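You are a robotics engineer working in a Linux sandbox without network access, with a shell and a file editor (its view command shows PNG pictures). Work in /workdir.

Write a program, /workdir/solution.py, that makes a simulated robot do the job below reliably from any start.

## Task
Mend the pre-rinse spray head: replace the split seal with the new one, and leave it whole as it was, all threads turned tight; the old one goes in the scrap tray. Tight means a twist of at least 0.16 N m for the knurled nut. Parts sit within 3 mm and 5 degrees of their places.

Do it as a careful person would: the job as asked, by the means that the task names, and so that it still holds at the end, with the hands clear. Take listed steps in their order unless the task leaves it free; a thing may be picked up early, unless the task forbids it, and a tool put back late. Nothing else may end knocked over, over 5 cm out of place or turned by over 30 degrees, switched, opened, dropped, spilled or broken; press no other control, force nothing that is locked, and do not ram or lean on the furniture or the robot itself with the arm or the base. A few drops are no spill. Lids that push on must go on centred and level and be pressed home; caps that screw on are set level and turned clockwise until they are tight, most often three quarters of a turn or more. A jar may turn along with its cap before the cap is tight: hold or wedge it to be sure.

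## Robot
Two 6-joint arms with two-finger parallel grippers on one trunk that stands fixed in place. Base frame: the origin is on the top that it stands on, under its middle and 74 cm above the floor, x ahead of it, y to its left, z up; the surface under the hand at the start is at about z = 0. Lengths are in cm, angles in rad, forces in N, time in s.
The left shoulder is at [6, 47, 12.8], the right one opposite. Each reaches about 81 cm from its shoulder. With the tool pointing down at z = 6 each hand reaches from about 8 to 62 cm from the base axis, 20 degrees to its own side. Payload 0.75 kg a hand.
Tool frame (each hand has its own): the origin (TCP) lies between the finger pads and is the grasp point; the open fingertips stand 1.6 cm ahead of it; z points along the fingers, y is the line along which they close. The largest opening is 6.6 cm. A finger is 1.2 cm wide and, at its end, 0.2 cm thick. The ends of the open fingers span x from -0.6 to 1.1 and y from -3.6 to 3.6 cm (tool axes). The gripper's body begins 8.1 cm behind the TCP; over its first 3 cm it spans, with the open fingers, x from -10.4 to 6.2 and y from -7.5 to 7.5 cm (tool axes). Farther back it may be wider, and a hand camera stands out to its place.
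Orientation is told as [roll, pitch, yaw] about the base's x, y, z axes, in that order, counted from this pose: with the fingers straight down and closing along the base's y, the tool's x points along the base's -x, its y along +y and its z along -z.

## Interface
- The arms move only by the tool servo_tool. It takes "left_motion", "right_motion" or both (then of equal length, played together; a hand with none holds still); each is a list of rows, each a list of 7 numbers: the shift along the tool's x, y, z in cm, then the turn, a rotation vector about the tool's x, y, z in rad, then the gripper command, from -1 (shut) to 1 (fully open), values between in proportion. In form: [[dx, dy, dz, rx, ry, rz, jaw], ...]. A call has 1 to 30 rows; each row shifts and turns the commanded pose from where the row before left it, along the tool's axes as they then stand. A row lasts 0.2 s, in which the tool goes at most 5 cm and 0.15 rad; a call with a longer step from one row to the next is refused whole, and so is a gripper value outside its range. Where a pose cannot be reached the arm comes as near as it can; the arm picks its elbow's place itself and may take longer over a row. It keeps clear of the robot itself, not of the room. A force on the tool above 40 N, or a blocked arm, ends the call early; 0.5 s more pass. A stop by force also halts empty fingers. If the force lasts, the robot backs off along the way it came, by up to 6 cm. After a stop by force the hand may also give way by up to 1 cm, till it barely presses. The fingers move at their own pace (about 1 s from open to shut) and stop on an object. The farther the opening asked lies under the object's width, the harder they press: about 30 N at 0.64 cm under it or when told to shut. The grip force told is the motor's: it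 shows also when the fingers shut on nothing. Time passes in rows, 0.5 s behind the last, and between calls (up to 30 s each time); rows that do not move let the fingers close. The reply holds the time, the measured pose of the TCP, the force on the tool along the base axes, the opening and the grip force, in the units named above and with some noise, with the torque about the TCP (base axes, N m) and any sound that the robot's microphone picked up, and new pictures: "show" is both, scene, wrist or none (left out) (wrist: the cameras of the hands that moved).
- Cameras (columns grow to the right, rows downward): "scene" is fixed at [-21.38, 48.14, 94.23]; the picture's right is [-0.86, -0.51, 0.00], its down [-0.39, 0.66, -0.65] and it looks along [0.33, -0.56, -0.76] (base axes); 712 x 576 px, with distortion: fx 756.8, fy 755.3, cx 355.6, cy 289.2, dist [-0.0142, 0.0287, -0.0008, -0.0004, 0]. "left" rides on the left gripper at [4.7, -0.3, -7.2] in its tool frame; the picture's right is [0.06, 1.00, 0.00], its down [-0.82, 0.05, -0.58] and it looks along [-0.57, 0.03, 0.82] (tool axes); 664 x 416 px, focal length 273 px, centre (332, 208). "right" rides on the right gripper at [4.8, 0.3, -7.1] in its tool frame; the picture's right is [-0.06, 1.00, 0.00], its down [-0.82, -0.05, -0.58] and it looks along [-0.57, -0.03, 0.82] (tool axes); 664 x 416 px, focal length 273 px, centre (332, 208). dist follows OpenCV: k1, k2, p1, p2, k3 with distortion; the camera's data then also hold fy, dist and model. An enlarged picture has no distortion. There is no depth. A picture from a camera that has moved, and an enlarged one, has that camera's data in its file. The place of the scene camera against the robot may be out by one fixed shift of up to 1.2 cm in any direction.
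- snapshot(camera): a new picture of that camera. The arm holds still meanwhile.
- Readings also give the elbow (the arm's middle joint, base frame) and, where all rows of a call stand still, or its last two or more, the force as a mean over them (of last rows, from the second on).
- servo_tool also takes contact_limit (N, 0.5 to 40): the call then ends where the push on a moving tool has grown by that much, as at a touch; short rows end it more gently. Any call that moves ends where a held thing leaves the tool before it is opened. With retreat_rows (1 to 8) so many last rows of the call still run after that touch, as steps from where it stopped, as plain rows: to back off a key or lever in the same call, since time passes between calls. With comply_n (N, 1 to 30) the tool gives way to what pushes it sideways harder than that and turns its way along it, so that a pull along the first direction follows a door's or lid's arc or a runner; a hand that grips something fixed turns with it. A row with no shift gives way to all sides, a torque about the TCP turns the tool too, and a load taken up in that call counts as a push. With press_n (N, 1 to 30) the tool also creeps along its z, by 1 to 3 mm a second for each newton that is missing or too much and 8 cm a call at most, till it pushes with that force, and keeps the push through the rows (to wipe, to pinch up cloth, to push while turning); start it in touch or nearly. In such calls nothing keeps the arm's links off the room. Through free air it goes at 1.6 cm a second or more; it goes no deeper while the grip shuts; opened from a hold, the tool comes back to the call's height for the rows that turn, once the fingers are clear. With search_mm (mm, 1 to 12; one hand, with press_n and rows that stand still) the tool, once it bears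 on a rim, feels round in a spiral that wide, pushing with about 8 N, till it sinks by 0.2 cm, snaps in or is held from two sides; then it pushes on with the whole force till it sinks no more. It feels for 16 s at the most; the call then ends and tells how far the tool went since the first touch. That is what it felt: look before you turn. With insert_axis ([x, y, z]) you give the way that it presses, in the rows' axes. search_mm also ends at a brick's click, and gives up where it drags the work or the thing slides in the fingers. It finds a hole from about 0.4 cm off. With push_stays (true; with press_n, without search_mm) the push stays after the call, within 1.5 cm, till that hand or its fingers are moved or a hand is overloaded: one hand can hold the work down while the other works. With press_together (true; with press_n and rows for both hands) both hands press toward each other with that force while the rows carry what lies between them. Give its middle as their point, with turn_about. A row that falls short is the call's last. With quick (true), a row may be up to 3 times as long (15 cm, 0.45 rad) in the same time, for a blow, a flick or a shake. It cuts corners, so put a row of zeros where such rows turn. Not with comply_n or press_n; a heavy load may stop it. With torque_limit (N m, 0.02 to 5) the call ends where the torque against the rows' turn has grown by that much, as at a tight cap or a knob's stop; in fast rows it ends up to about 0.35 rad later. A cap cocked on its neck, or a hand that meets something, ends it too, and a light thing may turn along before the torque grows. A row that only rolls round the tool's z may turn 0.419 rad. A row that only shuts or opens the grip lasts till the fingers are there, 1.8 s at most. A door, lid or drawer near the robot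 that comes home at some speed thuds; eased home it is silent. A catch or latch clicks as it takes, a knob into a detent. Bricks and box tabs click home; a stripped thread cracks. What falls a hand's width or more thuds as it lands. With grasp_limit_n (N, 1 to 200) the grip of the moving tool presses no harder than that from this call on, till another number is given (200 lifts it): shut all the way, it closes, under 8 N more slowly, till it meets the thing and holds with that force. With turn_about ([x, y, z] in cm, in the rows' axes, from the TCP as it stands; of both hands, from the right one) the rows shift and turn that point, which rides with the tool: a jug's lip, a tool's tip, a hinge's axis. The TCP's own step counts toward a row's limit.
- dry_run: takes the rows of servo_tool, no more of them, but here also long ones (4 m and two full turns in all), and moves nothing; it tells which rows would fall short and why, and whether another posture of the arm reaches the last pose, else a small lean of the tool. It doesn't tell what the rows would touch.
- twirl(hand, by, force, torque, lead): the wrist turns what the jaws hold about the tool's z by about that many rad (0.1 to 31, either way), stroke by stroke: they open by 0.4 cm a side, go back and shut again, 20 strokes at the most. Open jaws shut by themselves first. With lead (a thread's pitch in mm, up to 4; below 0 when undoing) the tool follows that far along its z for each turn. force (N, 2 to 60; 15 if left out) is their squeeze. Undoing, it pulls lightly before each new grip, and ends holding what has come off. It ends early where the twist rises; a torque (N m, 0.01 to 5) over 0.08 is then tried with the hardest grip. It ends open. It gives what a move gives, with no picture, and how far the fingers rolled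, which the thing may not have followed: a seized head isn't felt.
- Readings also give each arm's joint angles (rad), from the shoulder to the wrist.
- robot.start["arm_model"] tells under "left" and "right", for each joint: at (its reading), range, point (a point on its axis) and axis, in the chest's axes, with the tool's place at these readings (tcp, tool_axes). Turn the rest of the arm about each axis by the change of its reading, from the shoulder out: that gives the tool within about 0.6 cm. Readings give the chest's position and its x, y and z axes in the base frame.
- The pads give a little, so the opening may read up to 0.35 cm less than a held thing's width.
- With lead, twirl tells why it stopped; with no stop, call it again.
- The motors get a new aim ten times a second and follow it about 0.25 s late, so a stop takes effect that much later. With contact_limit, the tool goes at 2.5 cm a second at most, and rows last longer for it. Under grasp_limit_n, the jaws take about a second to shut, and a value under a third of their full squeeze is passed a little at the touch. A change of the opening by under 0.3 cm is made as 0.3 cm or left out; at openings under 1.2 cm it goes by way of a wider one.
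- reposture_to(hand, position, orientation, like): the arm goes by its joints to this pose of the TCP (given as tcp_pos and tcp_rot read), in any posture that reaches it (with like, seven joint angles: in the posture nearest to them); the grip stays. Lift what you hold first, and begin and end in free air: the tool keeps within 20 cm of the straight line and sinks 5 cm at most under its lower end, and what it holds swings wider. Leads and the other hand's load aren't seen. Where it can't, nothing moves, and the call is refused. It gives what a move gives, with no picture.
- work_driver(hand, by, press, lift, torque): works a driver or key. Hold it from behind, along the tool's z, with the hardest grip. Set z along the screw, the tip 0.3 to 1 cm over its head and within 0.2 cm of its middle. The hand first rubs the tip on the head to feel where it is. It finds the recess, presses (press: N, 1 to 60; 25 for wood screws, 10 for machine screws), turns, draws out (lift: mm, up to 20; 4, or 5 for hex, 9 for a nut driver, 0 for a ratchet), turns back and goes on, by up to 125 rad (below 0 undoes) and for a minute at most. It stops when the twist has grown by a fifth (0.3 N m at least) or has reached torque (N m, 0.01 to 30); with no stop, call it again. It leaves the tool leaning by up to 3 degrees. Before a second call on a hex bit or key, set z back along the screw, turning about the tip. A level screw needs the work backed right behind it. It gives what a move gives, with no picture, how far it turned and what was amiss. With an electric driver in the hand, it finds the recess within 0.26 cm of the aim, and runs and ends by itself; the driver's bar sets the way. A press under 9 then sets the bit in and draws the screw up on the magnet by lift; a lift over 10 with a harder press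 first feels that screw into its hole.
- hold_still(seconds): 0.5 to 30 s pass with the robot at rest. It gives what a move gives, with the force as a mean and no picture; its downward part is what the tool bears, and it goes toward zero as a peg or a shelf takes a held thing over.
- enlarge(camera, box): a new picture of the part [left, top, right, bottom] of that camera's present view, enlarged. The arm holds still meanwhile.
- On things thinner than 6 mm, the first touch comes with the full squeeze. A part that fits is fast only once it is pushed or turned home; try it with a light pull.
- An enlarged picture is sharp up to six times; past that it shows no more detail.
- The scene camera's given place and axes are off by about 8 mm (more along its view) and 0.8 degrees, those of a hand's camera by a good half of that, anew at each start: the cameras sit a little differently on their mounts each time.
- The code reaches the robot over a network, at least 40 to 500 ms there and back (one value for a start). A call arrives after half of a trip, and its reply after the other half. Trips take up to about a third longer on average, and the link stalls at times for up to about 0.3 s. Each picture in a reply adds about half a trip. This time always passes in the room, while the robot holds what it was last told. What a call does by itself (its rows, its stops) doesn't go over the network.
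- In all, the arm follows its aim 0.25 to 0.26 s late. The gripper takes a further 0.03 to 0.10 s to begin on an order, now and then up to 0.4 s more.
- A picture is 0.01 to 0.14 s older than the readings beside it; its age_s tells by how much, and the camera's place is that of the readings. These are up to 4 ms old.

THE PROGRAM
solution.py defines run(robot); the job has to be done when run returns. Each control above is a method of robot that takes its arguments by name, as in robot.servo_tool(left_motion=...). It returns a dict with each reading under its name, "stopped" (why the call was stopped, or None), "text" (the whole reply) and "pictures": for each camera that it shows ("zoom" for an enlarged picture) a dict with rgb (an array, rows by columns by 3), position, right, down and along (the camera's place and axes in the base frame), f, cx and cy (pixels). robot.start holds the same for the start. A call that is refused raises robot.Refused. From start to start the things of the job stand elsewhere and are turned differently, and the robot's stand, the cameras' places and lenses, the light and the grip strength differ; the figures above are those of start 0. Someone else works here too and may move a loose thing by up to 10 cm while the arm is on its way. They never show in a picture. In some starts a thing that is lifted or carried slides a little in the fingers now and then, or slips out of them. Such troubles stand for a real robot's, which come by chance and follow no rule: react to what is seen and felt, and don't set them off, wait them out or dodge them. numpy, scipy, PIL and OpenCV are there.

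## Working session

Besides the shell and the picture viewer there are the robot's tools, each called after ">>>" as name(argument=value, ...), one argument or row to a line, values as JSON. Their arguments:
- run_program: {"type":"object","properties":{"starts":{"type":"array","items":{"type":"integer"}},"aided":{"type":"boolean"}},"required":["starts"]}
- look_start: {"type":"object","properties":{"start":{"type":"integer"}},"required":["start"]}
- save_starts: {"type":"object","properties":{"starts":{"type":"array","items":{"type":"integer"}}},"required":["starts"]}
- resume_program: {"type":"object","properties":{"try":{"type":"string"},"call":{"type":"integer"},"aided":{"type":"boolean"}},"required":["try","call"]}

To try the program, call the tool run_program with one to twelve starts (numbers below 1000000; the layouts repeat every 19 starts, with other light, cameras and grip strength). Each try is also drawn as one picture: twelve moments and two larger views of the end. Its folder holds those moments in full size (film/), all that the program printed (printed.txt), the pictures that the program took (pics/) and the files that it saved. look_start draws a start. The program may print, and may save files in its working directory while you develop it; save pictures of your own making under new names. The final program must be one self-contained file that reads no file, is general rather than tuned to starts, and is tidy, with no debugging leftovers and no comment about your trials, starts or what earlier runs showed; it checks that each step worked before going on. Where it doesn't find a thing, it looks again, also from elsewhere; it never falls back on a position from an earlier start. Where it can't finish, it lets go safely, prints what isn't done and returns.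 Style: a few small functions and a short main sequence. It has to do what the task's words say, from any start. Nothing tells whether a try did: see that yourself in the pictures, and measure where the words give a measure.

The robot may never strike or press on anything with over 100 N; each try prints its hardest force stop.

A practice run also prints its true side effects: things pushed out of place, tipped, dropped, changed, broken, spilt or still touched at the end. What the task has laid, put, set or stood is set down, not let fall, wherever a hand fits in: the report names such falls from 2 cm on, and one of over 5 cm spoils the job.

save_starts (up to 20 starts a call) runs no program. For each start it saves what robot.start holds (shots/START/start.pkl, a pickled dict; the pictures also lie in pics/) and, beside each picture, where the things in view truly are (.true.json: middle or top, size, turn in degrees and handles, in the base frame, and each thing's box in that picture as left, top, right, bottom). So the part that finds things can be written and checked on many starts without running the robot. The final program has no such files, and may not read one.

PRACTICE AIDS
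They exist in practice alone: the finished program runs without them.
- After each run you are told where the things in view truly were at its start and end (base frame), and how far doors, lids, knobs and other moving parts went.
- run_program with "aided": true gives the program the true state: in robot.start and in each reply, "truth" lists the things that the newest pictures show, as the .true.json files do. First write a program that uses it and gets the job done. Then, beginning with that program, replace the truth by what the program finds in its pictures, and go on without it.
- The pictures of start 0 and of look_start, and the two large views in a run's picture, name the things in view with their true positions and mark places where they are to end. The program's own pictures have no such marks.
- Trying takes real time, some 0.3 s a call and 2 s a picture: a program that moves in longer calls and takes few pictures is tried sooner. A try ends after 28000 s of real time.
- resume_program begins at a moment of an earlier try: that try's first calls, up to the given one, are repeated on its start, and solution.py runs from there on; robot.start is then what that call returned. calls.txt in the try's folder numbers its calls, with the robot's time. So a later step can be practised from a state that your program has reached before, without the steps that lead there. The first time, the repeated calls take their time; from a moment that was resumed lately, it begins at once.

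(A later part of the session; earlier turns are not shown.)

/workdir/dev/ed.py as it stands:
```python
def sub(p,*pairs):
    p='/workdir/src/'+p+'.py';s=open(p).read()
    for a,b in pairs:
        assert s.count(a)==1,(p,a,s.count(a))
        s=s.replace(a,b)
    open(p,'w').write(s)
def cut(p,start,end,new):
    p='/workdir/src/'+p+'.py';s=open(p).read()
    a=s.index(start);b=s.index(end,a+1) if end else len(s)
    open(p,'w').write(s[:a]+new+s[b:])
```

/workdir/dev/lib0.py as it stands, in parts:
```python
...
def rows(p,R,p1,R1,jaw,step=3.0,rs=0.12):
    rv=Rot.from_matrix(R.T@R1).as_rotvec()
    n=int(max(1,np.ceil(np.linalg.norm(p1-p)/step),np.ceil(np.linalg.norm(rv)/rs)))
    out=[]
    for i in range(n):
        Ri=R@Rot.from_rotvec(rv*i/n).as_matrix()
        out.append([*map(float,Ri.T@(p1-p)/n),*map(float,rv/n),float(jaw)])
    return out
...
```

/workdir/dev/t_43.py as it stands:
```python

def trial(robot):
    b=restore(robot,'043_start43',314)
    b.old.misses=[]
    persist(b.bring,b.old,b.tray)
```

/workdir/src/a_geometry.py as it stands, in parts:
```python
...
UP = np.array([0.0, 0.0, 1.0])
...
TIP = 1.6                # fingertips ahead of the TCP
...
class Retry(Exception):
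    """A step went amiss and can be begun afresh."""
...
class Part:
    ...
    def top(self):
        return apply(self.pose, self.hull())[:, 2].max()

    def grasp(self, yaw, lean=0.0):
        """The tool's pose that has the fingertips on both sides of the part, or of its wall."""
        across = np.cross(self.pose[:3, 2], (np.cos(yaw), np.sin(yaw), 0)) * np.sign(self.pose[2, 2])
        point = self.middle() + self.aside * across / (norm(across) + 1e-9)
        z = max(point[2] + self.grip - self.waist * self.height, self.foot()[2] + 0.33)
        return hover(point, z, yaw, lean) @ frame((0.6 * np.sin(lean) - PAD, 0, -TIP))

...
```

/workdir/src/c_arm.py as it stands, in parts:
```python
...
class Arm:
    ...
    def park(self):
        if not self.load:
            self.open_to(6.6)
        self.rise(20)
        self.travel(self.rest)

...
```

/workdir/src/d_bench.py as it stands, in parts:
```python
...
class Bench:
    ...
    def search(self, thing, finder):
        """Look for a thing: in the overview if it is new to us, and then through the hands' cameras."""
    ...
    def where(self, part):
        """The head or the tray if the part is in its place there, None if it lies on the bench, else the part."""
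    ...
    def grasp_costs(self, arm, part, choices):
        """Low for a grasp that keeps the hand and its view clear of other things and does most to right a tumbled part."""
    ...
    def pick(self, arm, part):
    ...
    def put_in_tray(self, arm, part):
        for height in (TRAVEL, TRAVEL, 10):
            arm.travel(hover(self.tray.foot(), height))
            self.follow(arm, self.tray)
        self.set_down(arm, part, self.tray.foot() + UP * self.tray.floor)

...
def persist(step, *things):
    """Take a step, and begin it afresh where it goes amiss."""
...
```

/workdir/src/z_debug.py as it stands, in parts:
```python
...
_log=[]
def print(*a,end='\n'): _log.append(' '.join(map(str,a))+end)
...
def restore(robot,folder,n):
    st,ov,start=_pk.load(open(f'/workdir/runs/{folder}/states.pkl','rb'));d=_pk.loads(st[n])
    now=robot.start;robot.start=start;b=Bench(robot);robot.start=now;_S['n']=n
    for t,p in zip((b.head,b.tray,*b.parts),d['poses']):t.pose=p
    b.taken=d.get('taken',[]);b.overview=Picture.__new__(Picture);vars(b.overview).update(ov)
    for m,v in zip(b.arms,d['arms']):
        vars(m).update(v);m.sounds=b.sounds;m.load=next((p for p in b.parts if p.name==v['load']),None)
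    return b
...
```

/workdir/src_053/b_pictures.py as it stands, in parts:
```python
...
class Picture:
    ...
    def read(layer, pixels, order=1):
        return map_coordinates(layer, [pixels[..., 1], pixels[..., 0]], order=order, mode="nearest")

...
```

```bash
cd /workdir; grep -v "  reg" runs/055_start112/printed.txt | head -24 | cut -c1-150; echo; grep -v "^     \[\|  reg " runs/053_start123/log.txt | cut -c1-150 | awk '/pick.*split/{f=1} f' | head -24; ls -d runs/04[45]*; grep -l "split seal slipped" runs/04[2-8]*/log.txt runs/051*/log.txt; dev/mk dev/t_43.py
```

```text
  find left split seal [287 0s]
   grasp [-0.26  0.  ] 0.0
   sight split seal True 0.94 [12.62 21.   -0.45] tilt 52.6 127.0 z 15.6  true [13.5, 20.6, 2.0] tilt 51
   sight scrap tray True 1.0 [10.65 26.38 -0.1 ] tilt 0.6 75.0 z 15.6  true [11.9, 25.7, 1.3] tilt 0
  pick left split seal [292 399s]
   grasp [-0.4  -0.68] -1.505
   sight split seal True 0.69 [12.56 20.51  0.  ] tilt 34.9 -180.0 z 8.2  true [13.5, 20.6, 2.0] tilt 51
   sight split seal True 0.77 [11.7  21.11  0.07] tilt 3.6 -0.0 z 3.9  true [13.2, 20.8, 0.9] tilt 0
   creep False [-0.02  0.01 -0.03] F [1.7, 9.3, 2.6]
   shut 1.04 32.0
  put_in_tray left split seal [319 435s]
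   held split seal 0.67 [0.66 1.59 2.15] [-29.7    2.24] w 1.03 bel [10.24 28.04 14.54]  true [11.4, 27.2, 14.9] tilt 37
   sight scrap tray False 0.52 [10.65 26.38 -0.1 ] tilt 0.6 75.0 z 16.3  true [9.7, 31.7, 16.8] tilt 38
   held split seal 0.75 [0.64 1.58 2.14] [-29.67   1.78] w 1.03 bel [14.26 23.87 20.48]  true [15.7, 23.2, 20.9] tilt 39
   held split seal 0.64 [0.66 1.59 2.17] [-30.37   1.46] w 1.03 bel [17.48 24.91 20.4 ]  true [18.7, 24.5, 20.9] tilt 39
   held split seal 0.67 [0.64 1.6  2.17] [-29.17   1.85] w 1.03 bel [15.66 25.65 20.28]  true [16.9, 25.0, 20.7] tilt 36
   held split seal 0.59 [0.64 1.6  2.17] [-29.17   1.85] w 1.03 bel [14.51  8.09 20.14]  true [16.4, 7.4, 20.5] tilt 38
   held split seal 0.84 [0.62 1.6  2.17] [-29.46   1.34] w 1.03 bel [25.23 24.42 20.36]  true [26.7, 24.0, 20.9] tilt 37
   held split seal 0.7 [0.65 1.59 2.16] [-29.43   0.88] w 1.01 bel [28.33 24.98 20.19]  true [29.5, 24.9, 20.7] tilt 38
   held split seal 0.67 [0.62 1.61 2.15] [-28.34   1.69] w 1.01 bel [15.66  9.58 20.22]  true [17.4, 9.0, 20.6] tilt 35
   held split seal 0.65 [0.62 1.61 2.17] [-28.24   1.79] w 1.01 bel [26.45 25.8  20.31]  true [27.7, 25.5, 20.8] tilt 37
   held split seal 0.67 [0.62 1.59 2.15] [-29.29   1.26] w 1.01 bel [25.44  8.09 20.19]  true [27.4, 7.7, 20.6] tilt 36
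   held split seal 0.7 [0.64 1.59 2.15] [-29.3    0.68] w 1.01 bel [17.4   9.16 20.4 ]  true [19.1, 8.8, 20.8] tilt 37
   held split seal 0.68 [0.6  1.61 2.17] [-27.91   1.72] w 1.01 bel [26.55  9.39 20.19]  true [28.3, 9.1, 20.6] tilt 35

  pick left split seal [268 374s]
   creep False [-0.08 -0.05  0.08] F [-3.2, 7.3, 1.4]
   shut 3.47 32.7
   STOP
Again, since the split seal slipped out of the fingers.
  find left split seal [289 396s]
   fitted split seal True 0.96 [0. 0. 0. 0. 0. 0.]
  pick left split seal [296 404s]
   creep False [ 0.04 -0.01  0.06] F [-9.6, 19.7, -3.2]
   shut 3.44 33.5
   creep False [0.02 0.07 0.18] F [1.1, -0.9, -5.4]
  put_in_tray left split seal [320 428s]
   held split seal 0.84 [0.32 0.01 2.42] [ 2.31 -1.88] w 1.71 bel [15.87 12.44 14.26] 
   sight scrap tray True 1.0 [16.52 12.31 -0.19] tilt 0.2 -53.0 z 16.2 
   held split seal 0.88 [0.3  0.02 2.46] [ 2.7  -2.27] w 1.71 bel [15.85 12.5  14.18] 
   sight scrap tray True 1.0 [16.48 12.35 -0.2 ] tilt 0.3 -53.0 z 16.2 
   held split seal 0.87 [0.28 0.01 2.48] [ 3.3 -1.8] w 1.71 bel [16.12 12.09  7.85] 
   sight scrap tray True 1.0 [16.54 12.38 -0.16] tilt 0.3 -52.0 z 9.9 
   creep False [ 0.06 -0.04 -0.09] F [-4.3, 10.6, 1.0]
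  find left split seal [336 449s]
   grasp [0.3 0. ]
   sight split seal True 0.92 [16.52 12.36 -0.35] tilt 0.3 0.0 z 16.3 
   sight scrap tray True 1.0 [16.49 12.31 -0.2 ] tilt 0.4 -53.0 z 16.3 
  find right new seal [343 461s]
runs/044_start43
runs/045_start43
runs/047_start76/log.txt
1290 solution.py
```

>>> resume_program(
  try="043_start43",
  call=314,
  aided=true,
)

```text
start 43: the program ran to its end; ended at 596 s after 87 calls; force stops 0; side effects: none; picture: runs/056_start43/film.png
truly, at the start (base frame, cm): new seal middle [11.9, -28.9, 0.5], turned 62.0 degrees; spray face middle [12.5, -8.0, 8.4], turned -90.0 degrees; bumper ring middle [12.5, -8.0, 7.7], turned -90.0 degrees; knurled nut middle [12.5, -8.0, 9.9], turned -90.0 degrees; spray scrap top [15.2, 8.3, 0.4], turned -104.0 degrees; tap spares box middle [51.5, -54.0, 5.0], turned -95.0 degrees
truly, at the end (base frame, cm): new seal middle [11.9, -28.9, 0.5], turned 62.0 degrees; spray face middle [14.1, -21.5, 0.5], turned -91.0 degrees; bumper ring middle [20.2, -30.6, 1.7], turned -91.0 degrees; knurled nut middle [20.2, -21.7, 1.1], turned 143.0 degrees; split seal middle [15.2, 8.2, 0.9], turned -16.0 degrees; spray scrap top [15.3, 8.1, 0.4], turned -105.0 degrees; scrap tray middle [15.3, 8.1, 1.3], turned -105.0 degrees; tap spares box middle [51.5, -54.0, 5.0], turned -95.0 degrees; leaflet middle [47.4, -4.0, 13.3], turned -106.0 degrees
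  find right split seal [314 0s]
   grasp [1.31 0.17] 1.505
   sight split seal True 0.97 [29.22 -5.86 -0.56] tilt 0.1 0.0 z 15.5  true [29.2, -4.5, 0.5] tilt 0
  pick right split seal [318 470s]
   grasp [-1.57 -0.34] 0.0
   sight split seal True 0.91 [29.16 -5.91 -0.1 ] tilt 0.4 -0.0 z 5.2  true [29.2, -4.5, 0.5] tilt 0
   sight split seal True 0.88 [29.13 -5.87 -0.05] tilt 0.3 0.0 z 3.0  true [29.2, -4.5, 0.5] tilt 0
   creep False [-0.02  0.06  0.03] F [-8.9, -14.9, 1.2]
   shut 1.7 33.3
  lay_down right split seal [335 497s]
   place [24.6  1.1  0. ] 0
   held split seal 0.88 [ 0.61 -0.02  1.98] [-18.81   0.85] w 1.7 bel [24.2   1.13 14.17]  true [24.2, 2.5, 14.4] tilt 20
   creep True [-0.01 -0.02 -0.04] F [0.7, 1.8, 4.7]
  find left split seal [362 537s]
   grasp [1.3 0. ] 0.0
   sight split seal True 1.0 [24.33  0.83 -0.53] tilt 0.1 0.0 z 15.9  true [24.3, 2.1, 0.5] tilt 0
  pick left split seal [366 545s]
   sight split seal True 0.98 [24.47  0.66 -0.29] tilt 0.2 0.0 z 5.6  true [24.3, 2.1, 0.5] tilt 0
   sight split seal True 0.95 [24.47  0.7  -0.24] tilt 0.2 0.0 z 2.9  true [24.3, 2.1, 0.5] tilt 0
   creep False [ 0.05  0.04 -0.11] F [-5.3, 12.9, -0.2]
   shut 1.7 33.5
  put_in_tray left split seal [381 568s]
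   held split seal 0.88 [0.42 0.01 2.1 ] [ 1.55 -0.47] w 1.68 bel [14.62  6.89 14.68]  true [14.5, 8.3, 14.9] tilt 1
   sight scrap tray True 1.0 [15.31  6.92 -0.08] tilt 0.3 76.0 z 16.3  true [15.2, 8.3, 1.3] tilt 0
   held split seal 0.87 [0.41 0.01 2.12] [ 1.68 -0.22] w 1.68 bel [14.64  6.91 14.62]  true [14.5, 8.3, 14.8] tilt 1
   sight scrap tray True 1.0 [15.3   6.93 -0.08] tilt 0.3 76.0 z 16.3  true [15.2, 8.3, 1.3] tilt 0
   held split seal 0.86 [0.4  0.01 2.12] [2.5  0.12] w 1.68 bel [14.84  7.05  8.13]  true [14.7, 8.4, 8.4] tilt 1
   sight scrap tray True 1.0 [15.28  6.93 -0.09] tilt 0.4 76.0 z 9.8  true [15.2, 8.3, 1.3] tilt 0
   creep False [-0.07 -0.05 -0.08] F [-4.2, 9.7, 5.9]
  find left split seal [397 590s]
   sight split seal True 0.92 [15.41  6.85 -0.26] tilt 0.3 0.0 z 16.3  true [15.2, 8.2, 0.9] tilt 0
   sight scrap tray True 1.0 [15.41  6.72 -0.06] tilt 0.4 76.0 z 16.4  true [15.3, 8.1, 1.3] tilt 0
```

```bash
cd /workdir; grep -v "^     \[\|  reg " runs/043_start43/log.txt | cut -c1-150 | awk '/pick.*split/{f=1} f' | head -16;  grep -v "^     \[\|  reg " runs/047_start76/log.txt | cut -c1-150 | awk '/pick.*split/{f=1} f' | head -16; cut -c1-150 runs/045_start43/printed.txt | head -20
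```

```text
  pick right split seal [257 382s]
   creep False [-0.03 -0.03 -0.02] F [-2.6, -3.2, 2.5]
   shut 3.47 33.3
   creep False [ 0.   -0.02  0.08] F [1.3, 5.4, -3.4]
  lay_down right split seal [274 401s]
   place [23.1 -0.4  0. ] 0
   held split seal 0.86 [0.21 0.01 2.42] [ 0.04 -1.26] w 1.68 bel [22.91 -0.43 14.07]  true [22.9, 0.9, 14.2] tilt 1
   creep False [-0.03 -0.01 -0.12] F [-4.7, -12.7, 1.6]
  find left split seal [297 434s]
   grasp [-0.78  0.  ]
   sight split seal True 1.0 [23.29 -0.79 -0.56] tilt 0.3 0.0 z 16.0  true [23.1, 0.9, 0.5] tilt 0
  pick left split seal [302 443s]
   grasp [-0.79  0.  ]
   sight split seal False 0.0 [23.29 -0.79 -0.56] tilt 0.3 0.0 z 5.2  true [29.2, -4.5, 0.5] tilt 0
Again, since the split seal is no longer under the hand.
  find left split seal [307 450s]
  pick right split seal [250 416s]
   creep False [-0.01 -0.09 -0.16] F [-3.3, -11.3, -2.4]
   shut 3.47 33.0
   STOP
Again, since the split seal slipped out of the fingers.
  find right split seal [269 442s]
   fitted split seal True 0.9 [0. 0. 0. 0. 0. 0.]
  pick right split seal [276 452s]
   creep False [-0.08 -0.02  0.  ] F [-3.4, -9.2, 0.8]
   shut 3.53 33.1
   creep False [0.   0.08 0.31] F [3.0, 9.0, 0.1]
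  lay_down right split seal [292 472s]
   place [27.3  0.1  0. ] 0
   held split seal 0.98 [0.18 0.04 2.1 ] [-5.02 -4.37] w 1.74 bel [27.31 -0.08 14.78]  true [26.3, -0.4, 15.1] tilt 11
   creep False [ 0.03  0.06 -0.07] F [-6.9, -16.0, -0.2]
  find left split seal [310 502s]
  find right split seal [314 0s]
   grasp [-1.57 -0.34]
   sight split seal True 0.98 [29.37 -5.93 -0.38] tilt 0.1 0.0 z 16.4  true [29.2, -4.5, 0.5] tilt 0
  pick right split seal [320 472s]
   grasp [-1.57 -0.34]
   sight split seal True 0.92 [29.17 -5.93 -0.14] tilt 0.1 0.0 z 5.7  true [29.2, -4.5, 0.5] tilt 0
   sight split seal True 0.88 [29.14 -5.86 -0.04] tilt 0.4 0.0 z 2.7  true [29.2, -4.5, 0.5] tilt 0
   creep False [-0.01 -0.01  0.05] F [-4.2, -9.7, 2.2]
   shut 1.7 32.7
  lay_down right split seal [338 495s]
   place [24.6  1.1  0. ] 0
   held split seal 0.89 [ 0.66 -0.01  1.97] [-19.12   0.35] w 1.7 bel [23.93  1.04 14.73]  true [23.9, 2.4, 14.9] tilt 20
   creep True [ 0.07  0.05 -0.03] F [1.7, 4.2, 3.3]
  find left split seal [363 533s]
   grasp [1.3 0. ]
   sight split seal True 1.0 [24.37  0.73 -0.55] tilt 0.2 0.0 z 16.0  true [24.4, 2.0, 0.5] tilt 0
  pick left split seal [367 541s]
   sight split seal True 0.92 [24.53  0.6  -0.28] tilt 0.1 0.0 z 5.6  true [24.4, 2.0, 0.5] tilt 0
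   sight split seal True 0.97 [24.52  0.59 -0.25] tilt 0.3 0.0 z 3.0  true [24.4, 2.0, 0.5] tilt 0
   creep False [0.05 0.02 0.04] F [-4.6, 12.3, 1.3]
```

```bash
cd /workdir; python3 - <<'E'
import sys;sys.path.insert(0,'/workdir/dev')
from ed import sub,cut
sub('a_geometry',('''        self.least = 0.35 * width if self.soft else width - 0.5    # narrowest opening that can hold it
''','''        self.least, self.most = 0.35 * width if self.soft else width - 0.5, width + (0.2 if side else 0.3)    # opening that holds it
'''))
sub('c_arm',('< 2 * part.radius + 0.3:','< part.most:'))
sub('d_bench',('''            costs[side] = self.grasp_costs(arm, part, choices) + 1.5 * abs(side)
''','''            costs[side] = self.grasp_costs(arm, part, choices) + abs(side) * (-1.5 if self.where(part) is self.tray else 1.5)
'''),
('''        clear = UP * (part.top() + TIP + 0.6 - part.grasp(*choice)[2, 3])
''','''        clear, planned = UP * (part.top() + TIP + 0.6 - part.grasp(*choice)[2, 3]), self.grasp_costs(arm, part, [choice])
'''),
('''                raise Retry(f"the {part.name} is no longer under the hand")
''','''                raise Retry(f"the {part.name} is no longer under the hand")
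            elif self.grasp_costs(arm, part, [choice]) > planned + 4 and len(part.tries) < 4:
                raise Retry(f"the {part.name} doesn't lie as it seemed to")
'''))
E
cat > dev/t_117.py <<'E'

def trial(robot):
    b=restore(robot,'053_start117',341)
    b.old.fallen=b.old.moved=True
    persist(b.bring,b.old,b.tray)
    arm=b.arms[0]
    b.where=lambda p:None
    b.pick(arm,b.old);del b.where
    b.put_in_tray(arm,b.old)
    arm.park()
E
dev/mk dev/t_117.py
```

```text
1297 solution.py
```

>>> resume_program(
  try="053_start117",
  call=341,
)

```text
start 117: the program ran to its end; ended at 486 s after 75 calls; force stops 0; side effects: spray old seal was dropped, not set down; picture: runs/057_start117/film.png
truly, at the start (base frame, cm): new seal middle [25.4, -6.5, 0.5], turned 41.0 degrees; spray face middle [17.5, -3.0, 8.4], turned -90.0 degrees; bumper ring middle [17.5, -3.0, 7.7], turned -90.0 degrees; knurled nut middle [17.5, -3.0, 9.9], turned -90.0 degrees; spray scrap top [13.7, 11.7, 0.4], turned -74.0 degrees; leaflet middle [46.2, -8.4, 13.3], turned -75.0 degrees; scrap tray middle [13.7, 11.7, 1.3], turned -74.0 degrees
truly, at the end (base frame, cm): new seal middle [25.4, -6.5, 0.5], turned 41.0 degrees; spray face middle [22.8, -25.3, 0.5], turned -90.0 degrees; bumper ring middle [15.0, -18.1, 1.7], turned -90.0 degrees; knurled nut middle [21.0, -16.4, 1.1], turned 149.0 degrees; split seal middle [13.9, 11.3, 0.9], turned 102.0 degrees; spray scrap top [13.9, 11.3, 0.4], turned -74.0 degrees; tap spares box middle [56.5, -49.0, 5.0], turned -95.0 degrees
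  find left split seal [341 0s]
   grasp [0. 0.] 1.505
   sight split seal True 0.97 [17.04  7.96 -0.43] tilt 2.7 -0.0 z 15.5 
   sight scrap tray True 1.0 [14.47 11.95 -0.11] tilt 0.1 -74.0 z 15.4 
  pick left split seal [346 406s]
   grasp [0.26 0.  ] 1.505
   sight split seal True 0.96 [16.96  8.23 -0.01] tilt 1.9 -0.0 z 5.6 
   sight split seal True 0.88 [16.91  8.22  0.08] tilt 2.4 -0.0 z 3.1 
   creep False [ 0.02 -0.02 -0.07] F [-3.6, 10.5, 0.1]
   shut 0.62 33.2
  put_in_tray left split seal [360 422s]
   held split seal 0.81 [ 0.18 -1.44  1.82] [0.82 1.43] w 0.62 bel [14.03 10.51 14.79] 
   sight scrap tray True 1.0 [14.54 11.93 -0.11] tilt 0.1 -74.0 z 16.2 
   held split seal 0.84 [ 0.2  -1.45  1.78] [0.69 2.49] w 0.62 bel [14.   10.54 14.81] 
   sight scrap tray True 1.0 [14.52 11.95 -0.11] tilt 0.2 -74.0 z 16.2 
   held split seal 0.97 [ 0.16 -1.43  1.85] [1.87 0.68] w 0.62 bel [14.16 10.52  8.55] 
   sight scrap tray True 1.0 [14.46 11.94 -0.12] tilt 0.2 -74.0 z 9.9 
   creep False [ 0.04 -0.23 -0.07] F [-2.9, 10.1, 10.4]
  find left split seal [379 441s]
   grasp [0. 0.] 1.505
   sight split seal True 0.94 [14.62 11.8  -0.17] tilt 0.1 0.0 z 15.7 
   sight scrap tray True 1.0 [14.6  11.65 -0.11] tilt 0.2 -74.0 z 15.7 
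  pick left split seal [382 445s]
   sight split seal True 0.97 [14.6  11.8   0.08] tilt 0.3 -0.0 z 5.9 
   sight split seal True 0.97 [14.59 11.79  0.1 ] tilt 0.4 -0.0 z 3.1 
   creep False [-0.04 -0.01 -0.03] F [-3.7, 10.8, 1.5]
   shut 1.7 33.3
  put_in_tray left split seal [398 463s]
   held split seal 0.92 [ 0.31 -0.01  1.85] [-0.26  0.59] w 1.7 bel [14.42 11.47 14.99] 
   sight scrap tray True 1.0 [14.66 11.71 -0.11] tilt 0.3 -74.0 z 16.4 
   held split seal 0.88 [ 0.31 -0.01  1.86] [-0.38  1.23] w 1.7 bel [14.39 11.5  14.99] 
   sight scrap tray True 1.0 [14.65 11.7  -0.09] tilt 0.4 -74.0 z 16.4 
   held split seal 0.88 [ 0.29 -0.    1.87] [0.86 0.43] w 1.7 bel [14.41 11.66  8.86] 
   sight scrap tray True 1.0 [14.62 11.73 -0.11] tilt 0.4 -74.0 z 10.3 
   creep False [ 0.07 -0.07 -0.09] F [-1.6, 11.8, 1.9]
```

```bash
cd /workdir; cat > dev/t_117.py <<'E'

def trial(robot):
    b=restore(robot,'053_start117',341)
    b.old.fallen=b.old.moved=True
    persist(b.bring,b.old,None)
    persist(b.bring,b.old,b.tray)
    b.arms[0].park()
    _log[:]=[l for l in _log if 'held' not in l and 'sight' not in l]
E
dev/mk dev/t_117.py
```

```text
1295 solution.py
```

>>> resume_program(
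  try="053_start117",
  call=341,
)

```text
start 117: the program ran to its end; ended at 491 s after 80 calls; force stops 0; side effects: spray old seal was dropped, not set down; picture: runs/058_start117/film.png
truly, at the start (base frame, cm): new seal middle [25.4, -6.5, 0.5], turned 41.0 degrees; spray face middle [17.5, -3.0, 8.4], turned -90.0 degrees; bumper ring middle [17.5, -3.0, 7.7], turned -90.0 degrees; knurled nut middle [17.5, -3.0, 9.9], turned -90.0 degrees; spray scrap top [13.7, 11.7, 0.4], turned -74.0 degrees; leaflet middle [46.2, -8.4, 13.3], turned -75.0 degrees; scrap tray middle [13.7, 11.7, 1.3], turned -74.0 degrees
truly, at the end (base frame, cm): new seal middle [25.4, -6.5, 0.5], turned 41.0 degrees; spray face middle [22.8, -25.3, 0.5], turned -90.0 degrees; bumper ring middle [15.0, -18.1, 1.7], turned -90.0 degrees; knurled nut middle [21.0, -16.4, 1.1], turned 149.0 degrees; split seal middle [13.8, 12.1, 0.9], turned 105.0 degrees; spray scrap top [13.9, 11.8, 0.4], turned -73.0 degrees; tap spares box middle [56.5, -49.0, 5.0], turned -95.0 degrees
  find left split seal [341 0s]
   grasp [0. 0.] 1.505
  pick left split seal [347 406s]
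   grasp [0.26 0.  ] 1.505
   creep False [ 0.04 -0.    0.01] F [-3.1, 10.8, 1.2]
   shut 0.62 33.4
  lay_down left split seal [361 422s]
   place [24.6 10.9  0. ] 0
   creep False [-0.08  0.17 -0.21] F [-3.9, 9.4, 1.3]
  find left split seal [375 437s]
  find left split seal [378 441s]
  pick left split seal [380 444s]
   creep False [-0.09  0.1   0.05] F [-2.0, 5.7, 1.8]
   shut 1.7 32.9
  put_in_tray left split seal [391 457s]
   creep True [ 0.02  0.05 -0.06] F [0.3, -8.0, 5.4]
  find left split seal [413 479s]
   grasp [-0.02  0.  ] 1.505
```

```bash
cd /workdir; cat > dev/q1.py <<'E'
import glob,re,collections,numpy as np
C=collections.Counter();N=collections.Counter();rows=[]
for d in sorted(glob.glob('/workdir/runs/04[2-8]_*')+glob.glob('/workdir/runs/05[1-3]_*')):
    try: t=open(d+'/log.txt').read()
    except: continue
    if 'INJECT' in t: continue
    for m in re.finditer(r'  pick \w+ ([a-z ]+) \[(.*?)(?=  pick |\Z)',t,re.S):
        name,body=m.groups()
        if 'shut' not in body: continue
        fitted='sight' not in body.split('shut')[0]
        slip='slipped' in body
        N[name,fitted]+=1;C[name,fitted]+=slip
        if name=='split seal' and fitted:
            z=re.search(r'creep (\w+) \[ *(\S+) +(\S+) +(\S+) *\]',body);h=re.search(r'held split seal (\S+) \[ *(\S+) +(\S+) +(\S+) *\].*?bel \[ *\S+ +\S+ +(\S+) *\](?: +true \[\S+ \S+ (\S+)\])?',body)
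            w=re.search(r'shut (\S+)',body)
            rows.append((d.split('/')[-1],z[1],float(z[4]),float(w[1]),h and float(h[4]),h and h[6] and round(float(h[6])-float(h[5]),2),'SLIP' if slip else 'stuck' if 'stuck' in body else ''))
for k in sorted(N): print(k,C[k],N[k])
for r in rows:
    if r[-1]: print(r)
for grp in (('042','043'),('046','047','048','051','052','053')):
    H=np.array([r[4] for r in rows if r[4] and r[0][:3] in grp]);print(grp,len(H),np.percentile(H,[0,10,50,90,100]),np.mean([r[5] for r in rows if r[5] and r[0][:3] in grp]),np.percentile([r[2] for r in rows if r[0][:3] in grp],[0,10,50,90,100]),sum(r[1]=='True' for r in rows if r[0][:3] in grp))
E
python3 dev/q1.py; grep -n "split seal\"" src_0*/d_bench.py | grep Seal; grep -A8 "shut 3.4[78]" runs/053_start123/log.txt | head -9 | cut -c1-200;  grep -A8 "shut 3.4[89]" runs/053_start117/log.txt | head -9 | cut -c1-200; grep -A8 "shut 3.4[7]" runs/047_start76/log.txt | head -9 | cut -c1-200
```

```text
('bumper ring', False) 0 86
('bumper ring', True) 0 91
('knurled nut', False) 1 93
('knurled nut', True) 4 90
('new seal', False) 2 110
('split seal', False) 0 39
('split seal', True) 5 93
('spray face', False) 2 86
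('spray face', True) 3 91
('047_start76', 'False', -0.16, 3.47, None, None, 'SLIP')
('051_start87', 'False', 0.01, 3.47, None, None, 'stuck')
('053_start112', 'False', -0.15, 3.49, None, None, 'SLIP')
('053_start117', 'False', 0.01, 3.48, None, None, 'SLIP')
('053_start117', 'False', -0.31, 3.43, None, None, 'SLIP')
('053_start123', 'False', 0.08, 3.47, None, None, 'SLIP')
('042', '043') 20 [1.98  2.133 2.315 2.47  2.51 ] 0.1805 [-0.25  -0.161 -0.055  0.06   0.06 ] 0
('046', '047', '048', '051', '052', '053') 67 [2.01  2.176 2.32  2.474 2.56 ] 0.2046666666666667 [-0.31 -0.19 -0.06  0.07  0.08] 0
src_041/d_bench.py:12:            Seal("split seal", "umber", 1.8, 1.21, 0.9, 7.0, 7.8, 0.33),
src_048/d_bench.py:12:            Seal("split seal", "umber", 1.8, 1.21, 0.9, 7.0, 7.8, 0.4),
src_053/d_bench.py:12:            Seal("split seal", "umber", 1.8, 1.21, 0.9, 7.0, 7.8, 0.4),
   shut 3.47 32.7
   STOP
     [284 390s] left 1 rows [ 0.03 -0.05 -0.6   0.01 -0.    0.  ] jaw -1.00 -> [27.68, -3.11, 10.14] F [5.1, -8.6, -3.8] w 3.47 
     [285 391s] left 1 rows [-0.07  0.04 -0.59  0.01 -0.   -0.  ] jaw -1.00 -> [27.71, -3.14, 10.82] F [7.8, -17.5, 0.1] w 3.47 
     [286 392s] left 1 rows [ 0.    0.02 -0.6   0.01 -0.   -0.  ] jaw -1.00 -> [27.7, -3.18, 11.6] F [8.3, -19.7, 0.5] w 3.47 
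     [287 393s] left 1 rows [-0.02  0.06 -0.61  0.01 -0.   -0.  ] jaw -1.00 -> [27.68, -3.13, 12.21] F [7.2, -17.4, 0.8] w 1.92 
     [288 394s] left 1 rows [-0.04  0.   -0.6   0.01 -0.   -0.  ] jaw -1.00 -> [27.67, -3.0, 12.2] F [3.9, -6.6, 3.3] w 0.0 stopped in row 1 (left hand): the held thing left the tool; the comman
Again, since the split seal slipped out of the fingers.
  find left split seal [289 396s]
   shut 3.48 32.6
   STOP
     [302 362s] left 1 rows [-0.01 -0.07 -0.6   0.01 -0.    0.  ] jaw -1.00 -> [17.64, -3.24, 10.87] F [2.8, -6.8, -3.2] w 3.48 
     [303 363s] left 1 rows [ 0.09  0.13 -0.43  0.   -0.    0.  ] jaw -1.00 -> [17.59, -3.22, 11.47] F [3.3, -12.1, -1.5] w 3.48 
     [304 364s] left 1 rows [ 0.01 -0.04 -0.6   0.01 -0.    0.  ] jaw -1.00 -> [17.49, -3.21, 11.87] F [0.2, -0.7, -6.4] w 3.48 
     [305 364s] left 1 rows [-0.09 -0.05 -0.6   0.01 -0.   -0.  ] jaw -1.00 -> [17.48, -3.29, 12.57] F [3.7, -13.8, -0.4] w 1.8 
     [306 365s] left 1 rows [-0.09  0.08 -0.55  0.01 -0.   -0.  ] jaw -1.00 -> [17.55, -3.31, 12.96] F [1.9, -10.8, 3.8] w 0.0 stopped in row 1 (left hand): the held thing left the tool; the comman
Again, since the split seal slipped out of the fingers.
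  find left split seal [307 367s]
   shut 3.47 33.0
   STOP
     [264 434s] right 1 rows [-0.02  0.07 -0.6  -0.01 -0.01 -0.  ] jaw -1.00 -> [17.51, -7.57, 10.21] F [3.3, 9.9, -1.7] w 3.47 
     [265 436s] right 1 rows [ 0.01  0.06 -0.6  -0.01 -0.01 -0.  ] jaw -1.00 -> [17.47, -7.5, 10.84] F [3.9, 9.0, -2.3] w 3.47 
     [266 437s] right 1 rows [-0.06 -0.02 -0.6  -0.01 -0.01  0.  ] jaw -1.00 -> [17.44, -7.47, 11.48] F [4.7, 12.3, -1.3] w 3.47 
     [267 438s] right 1 rows [-0.06 -0.03 -0.61 -0.01 -0.    0.  ] jaw -1.00 -> [17.56, -7.52, 12.13] F [2.7, 12.2, -0.1] w 2.27 
     [268 440s] right 1 rows [ 0.09  0.06 -0.6  -0.01 -0.   -0.  ] jaw -1.00 -> [17.56, -7.57, 12.77] F [0.2, -3.0, -2.3] w 0.0 stopped in row 1 (right hand): the held thing left the tool; the comma
Again, since the split seal slipped out of the fingers.
  find right split seal [269 442s]
```

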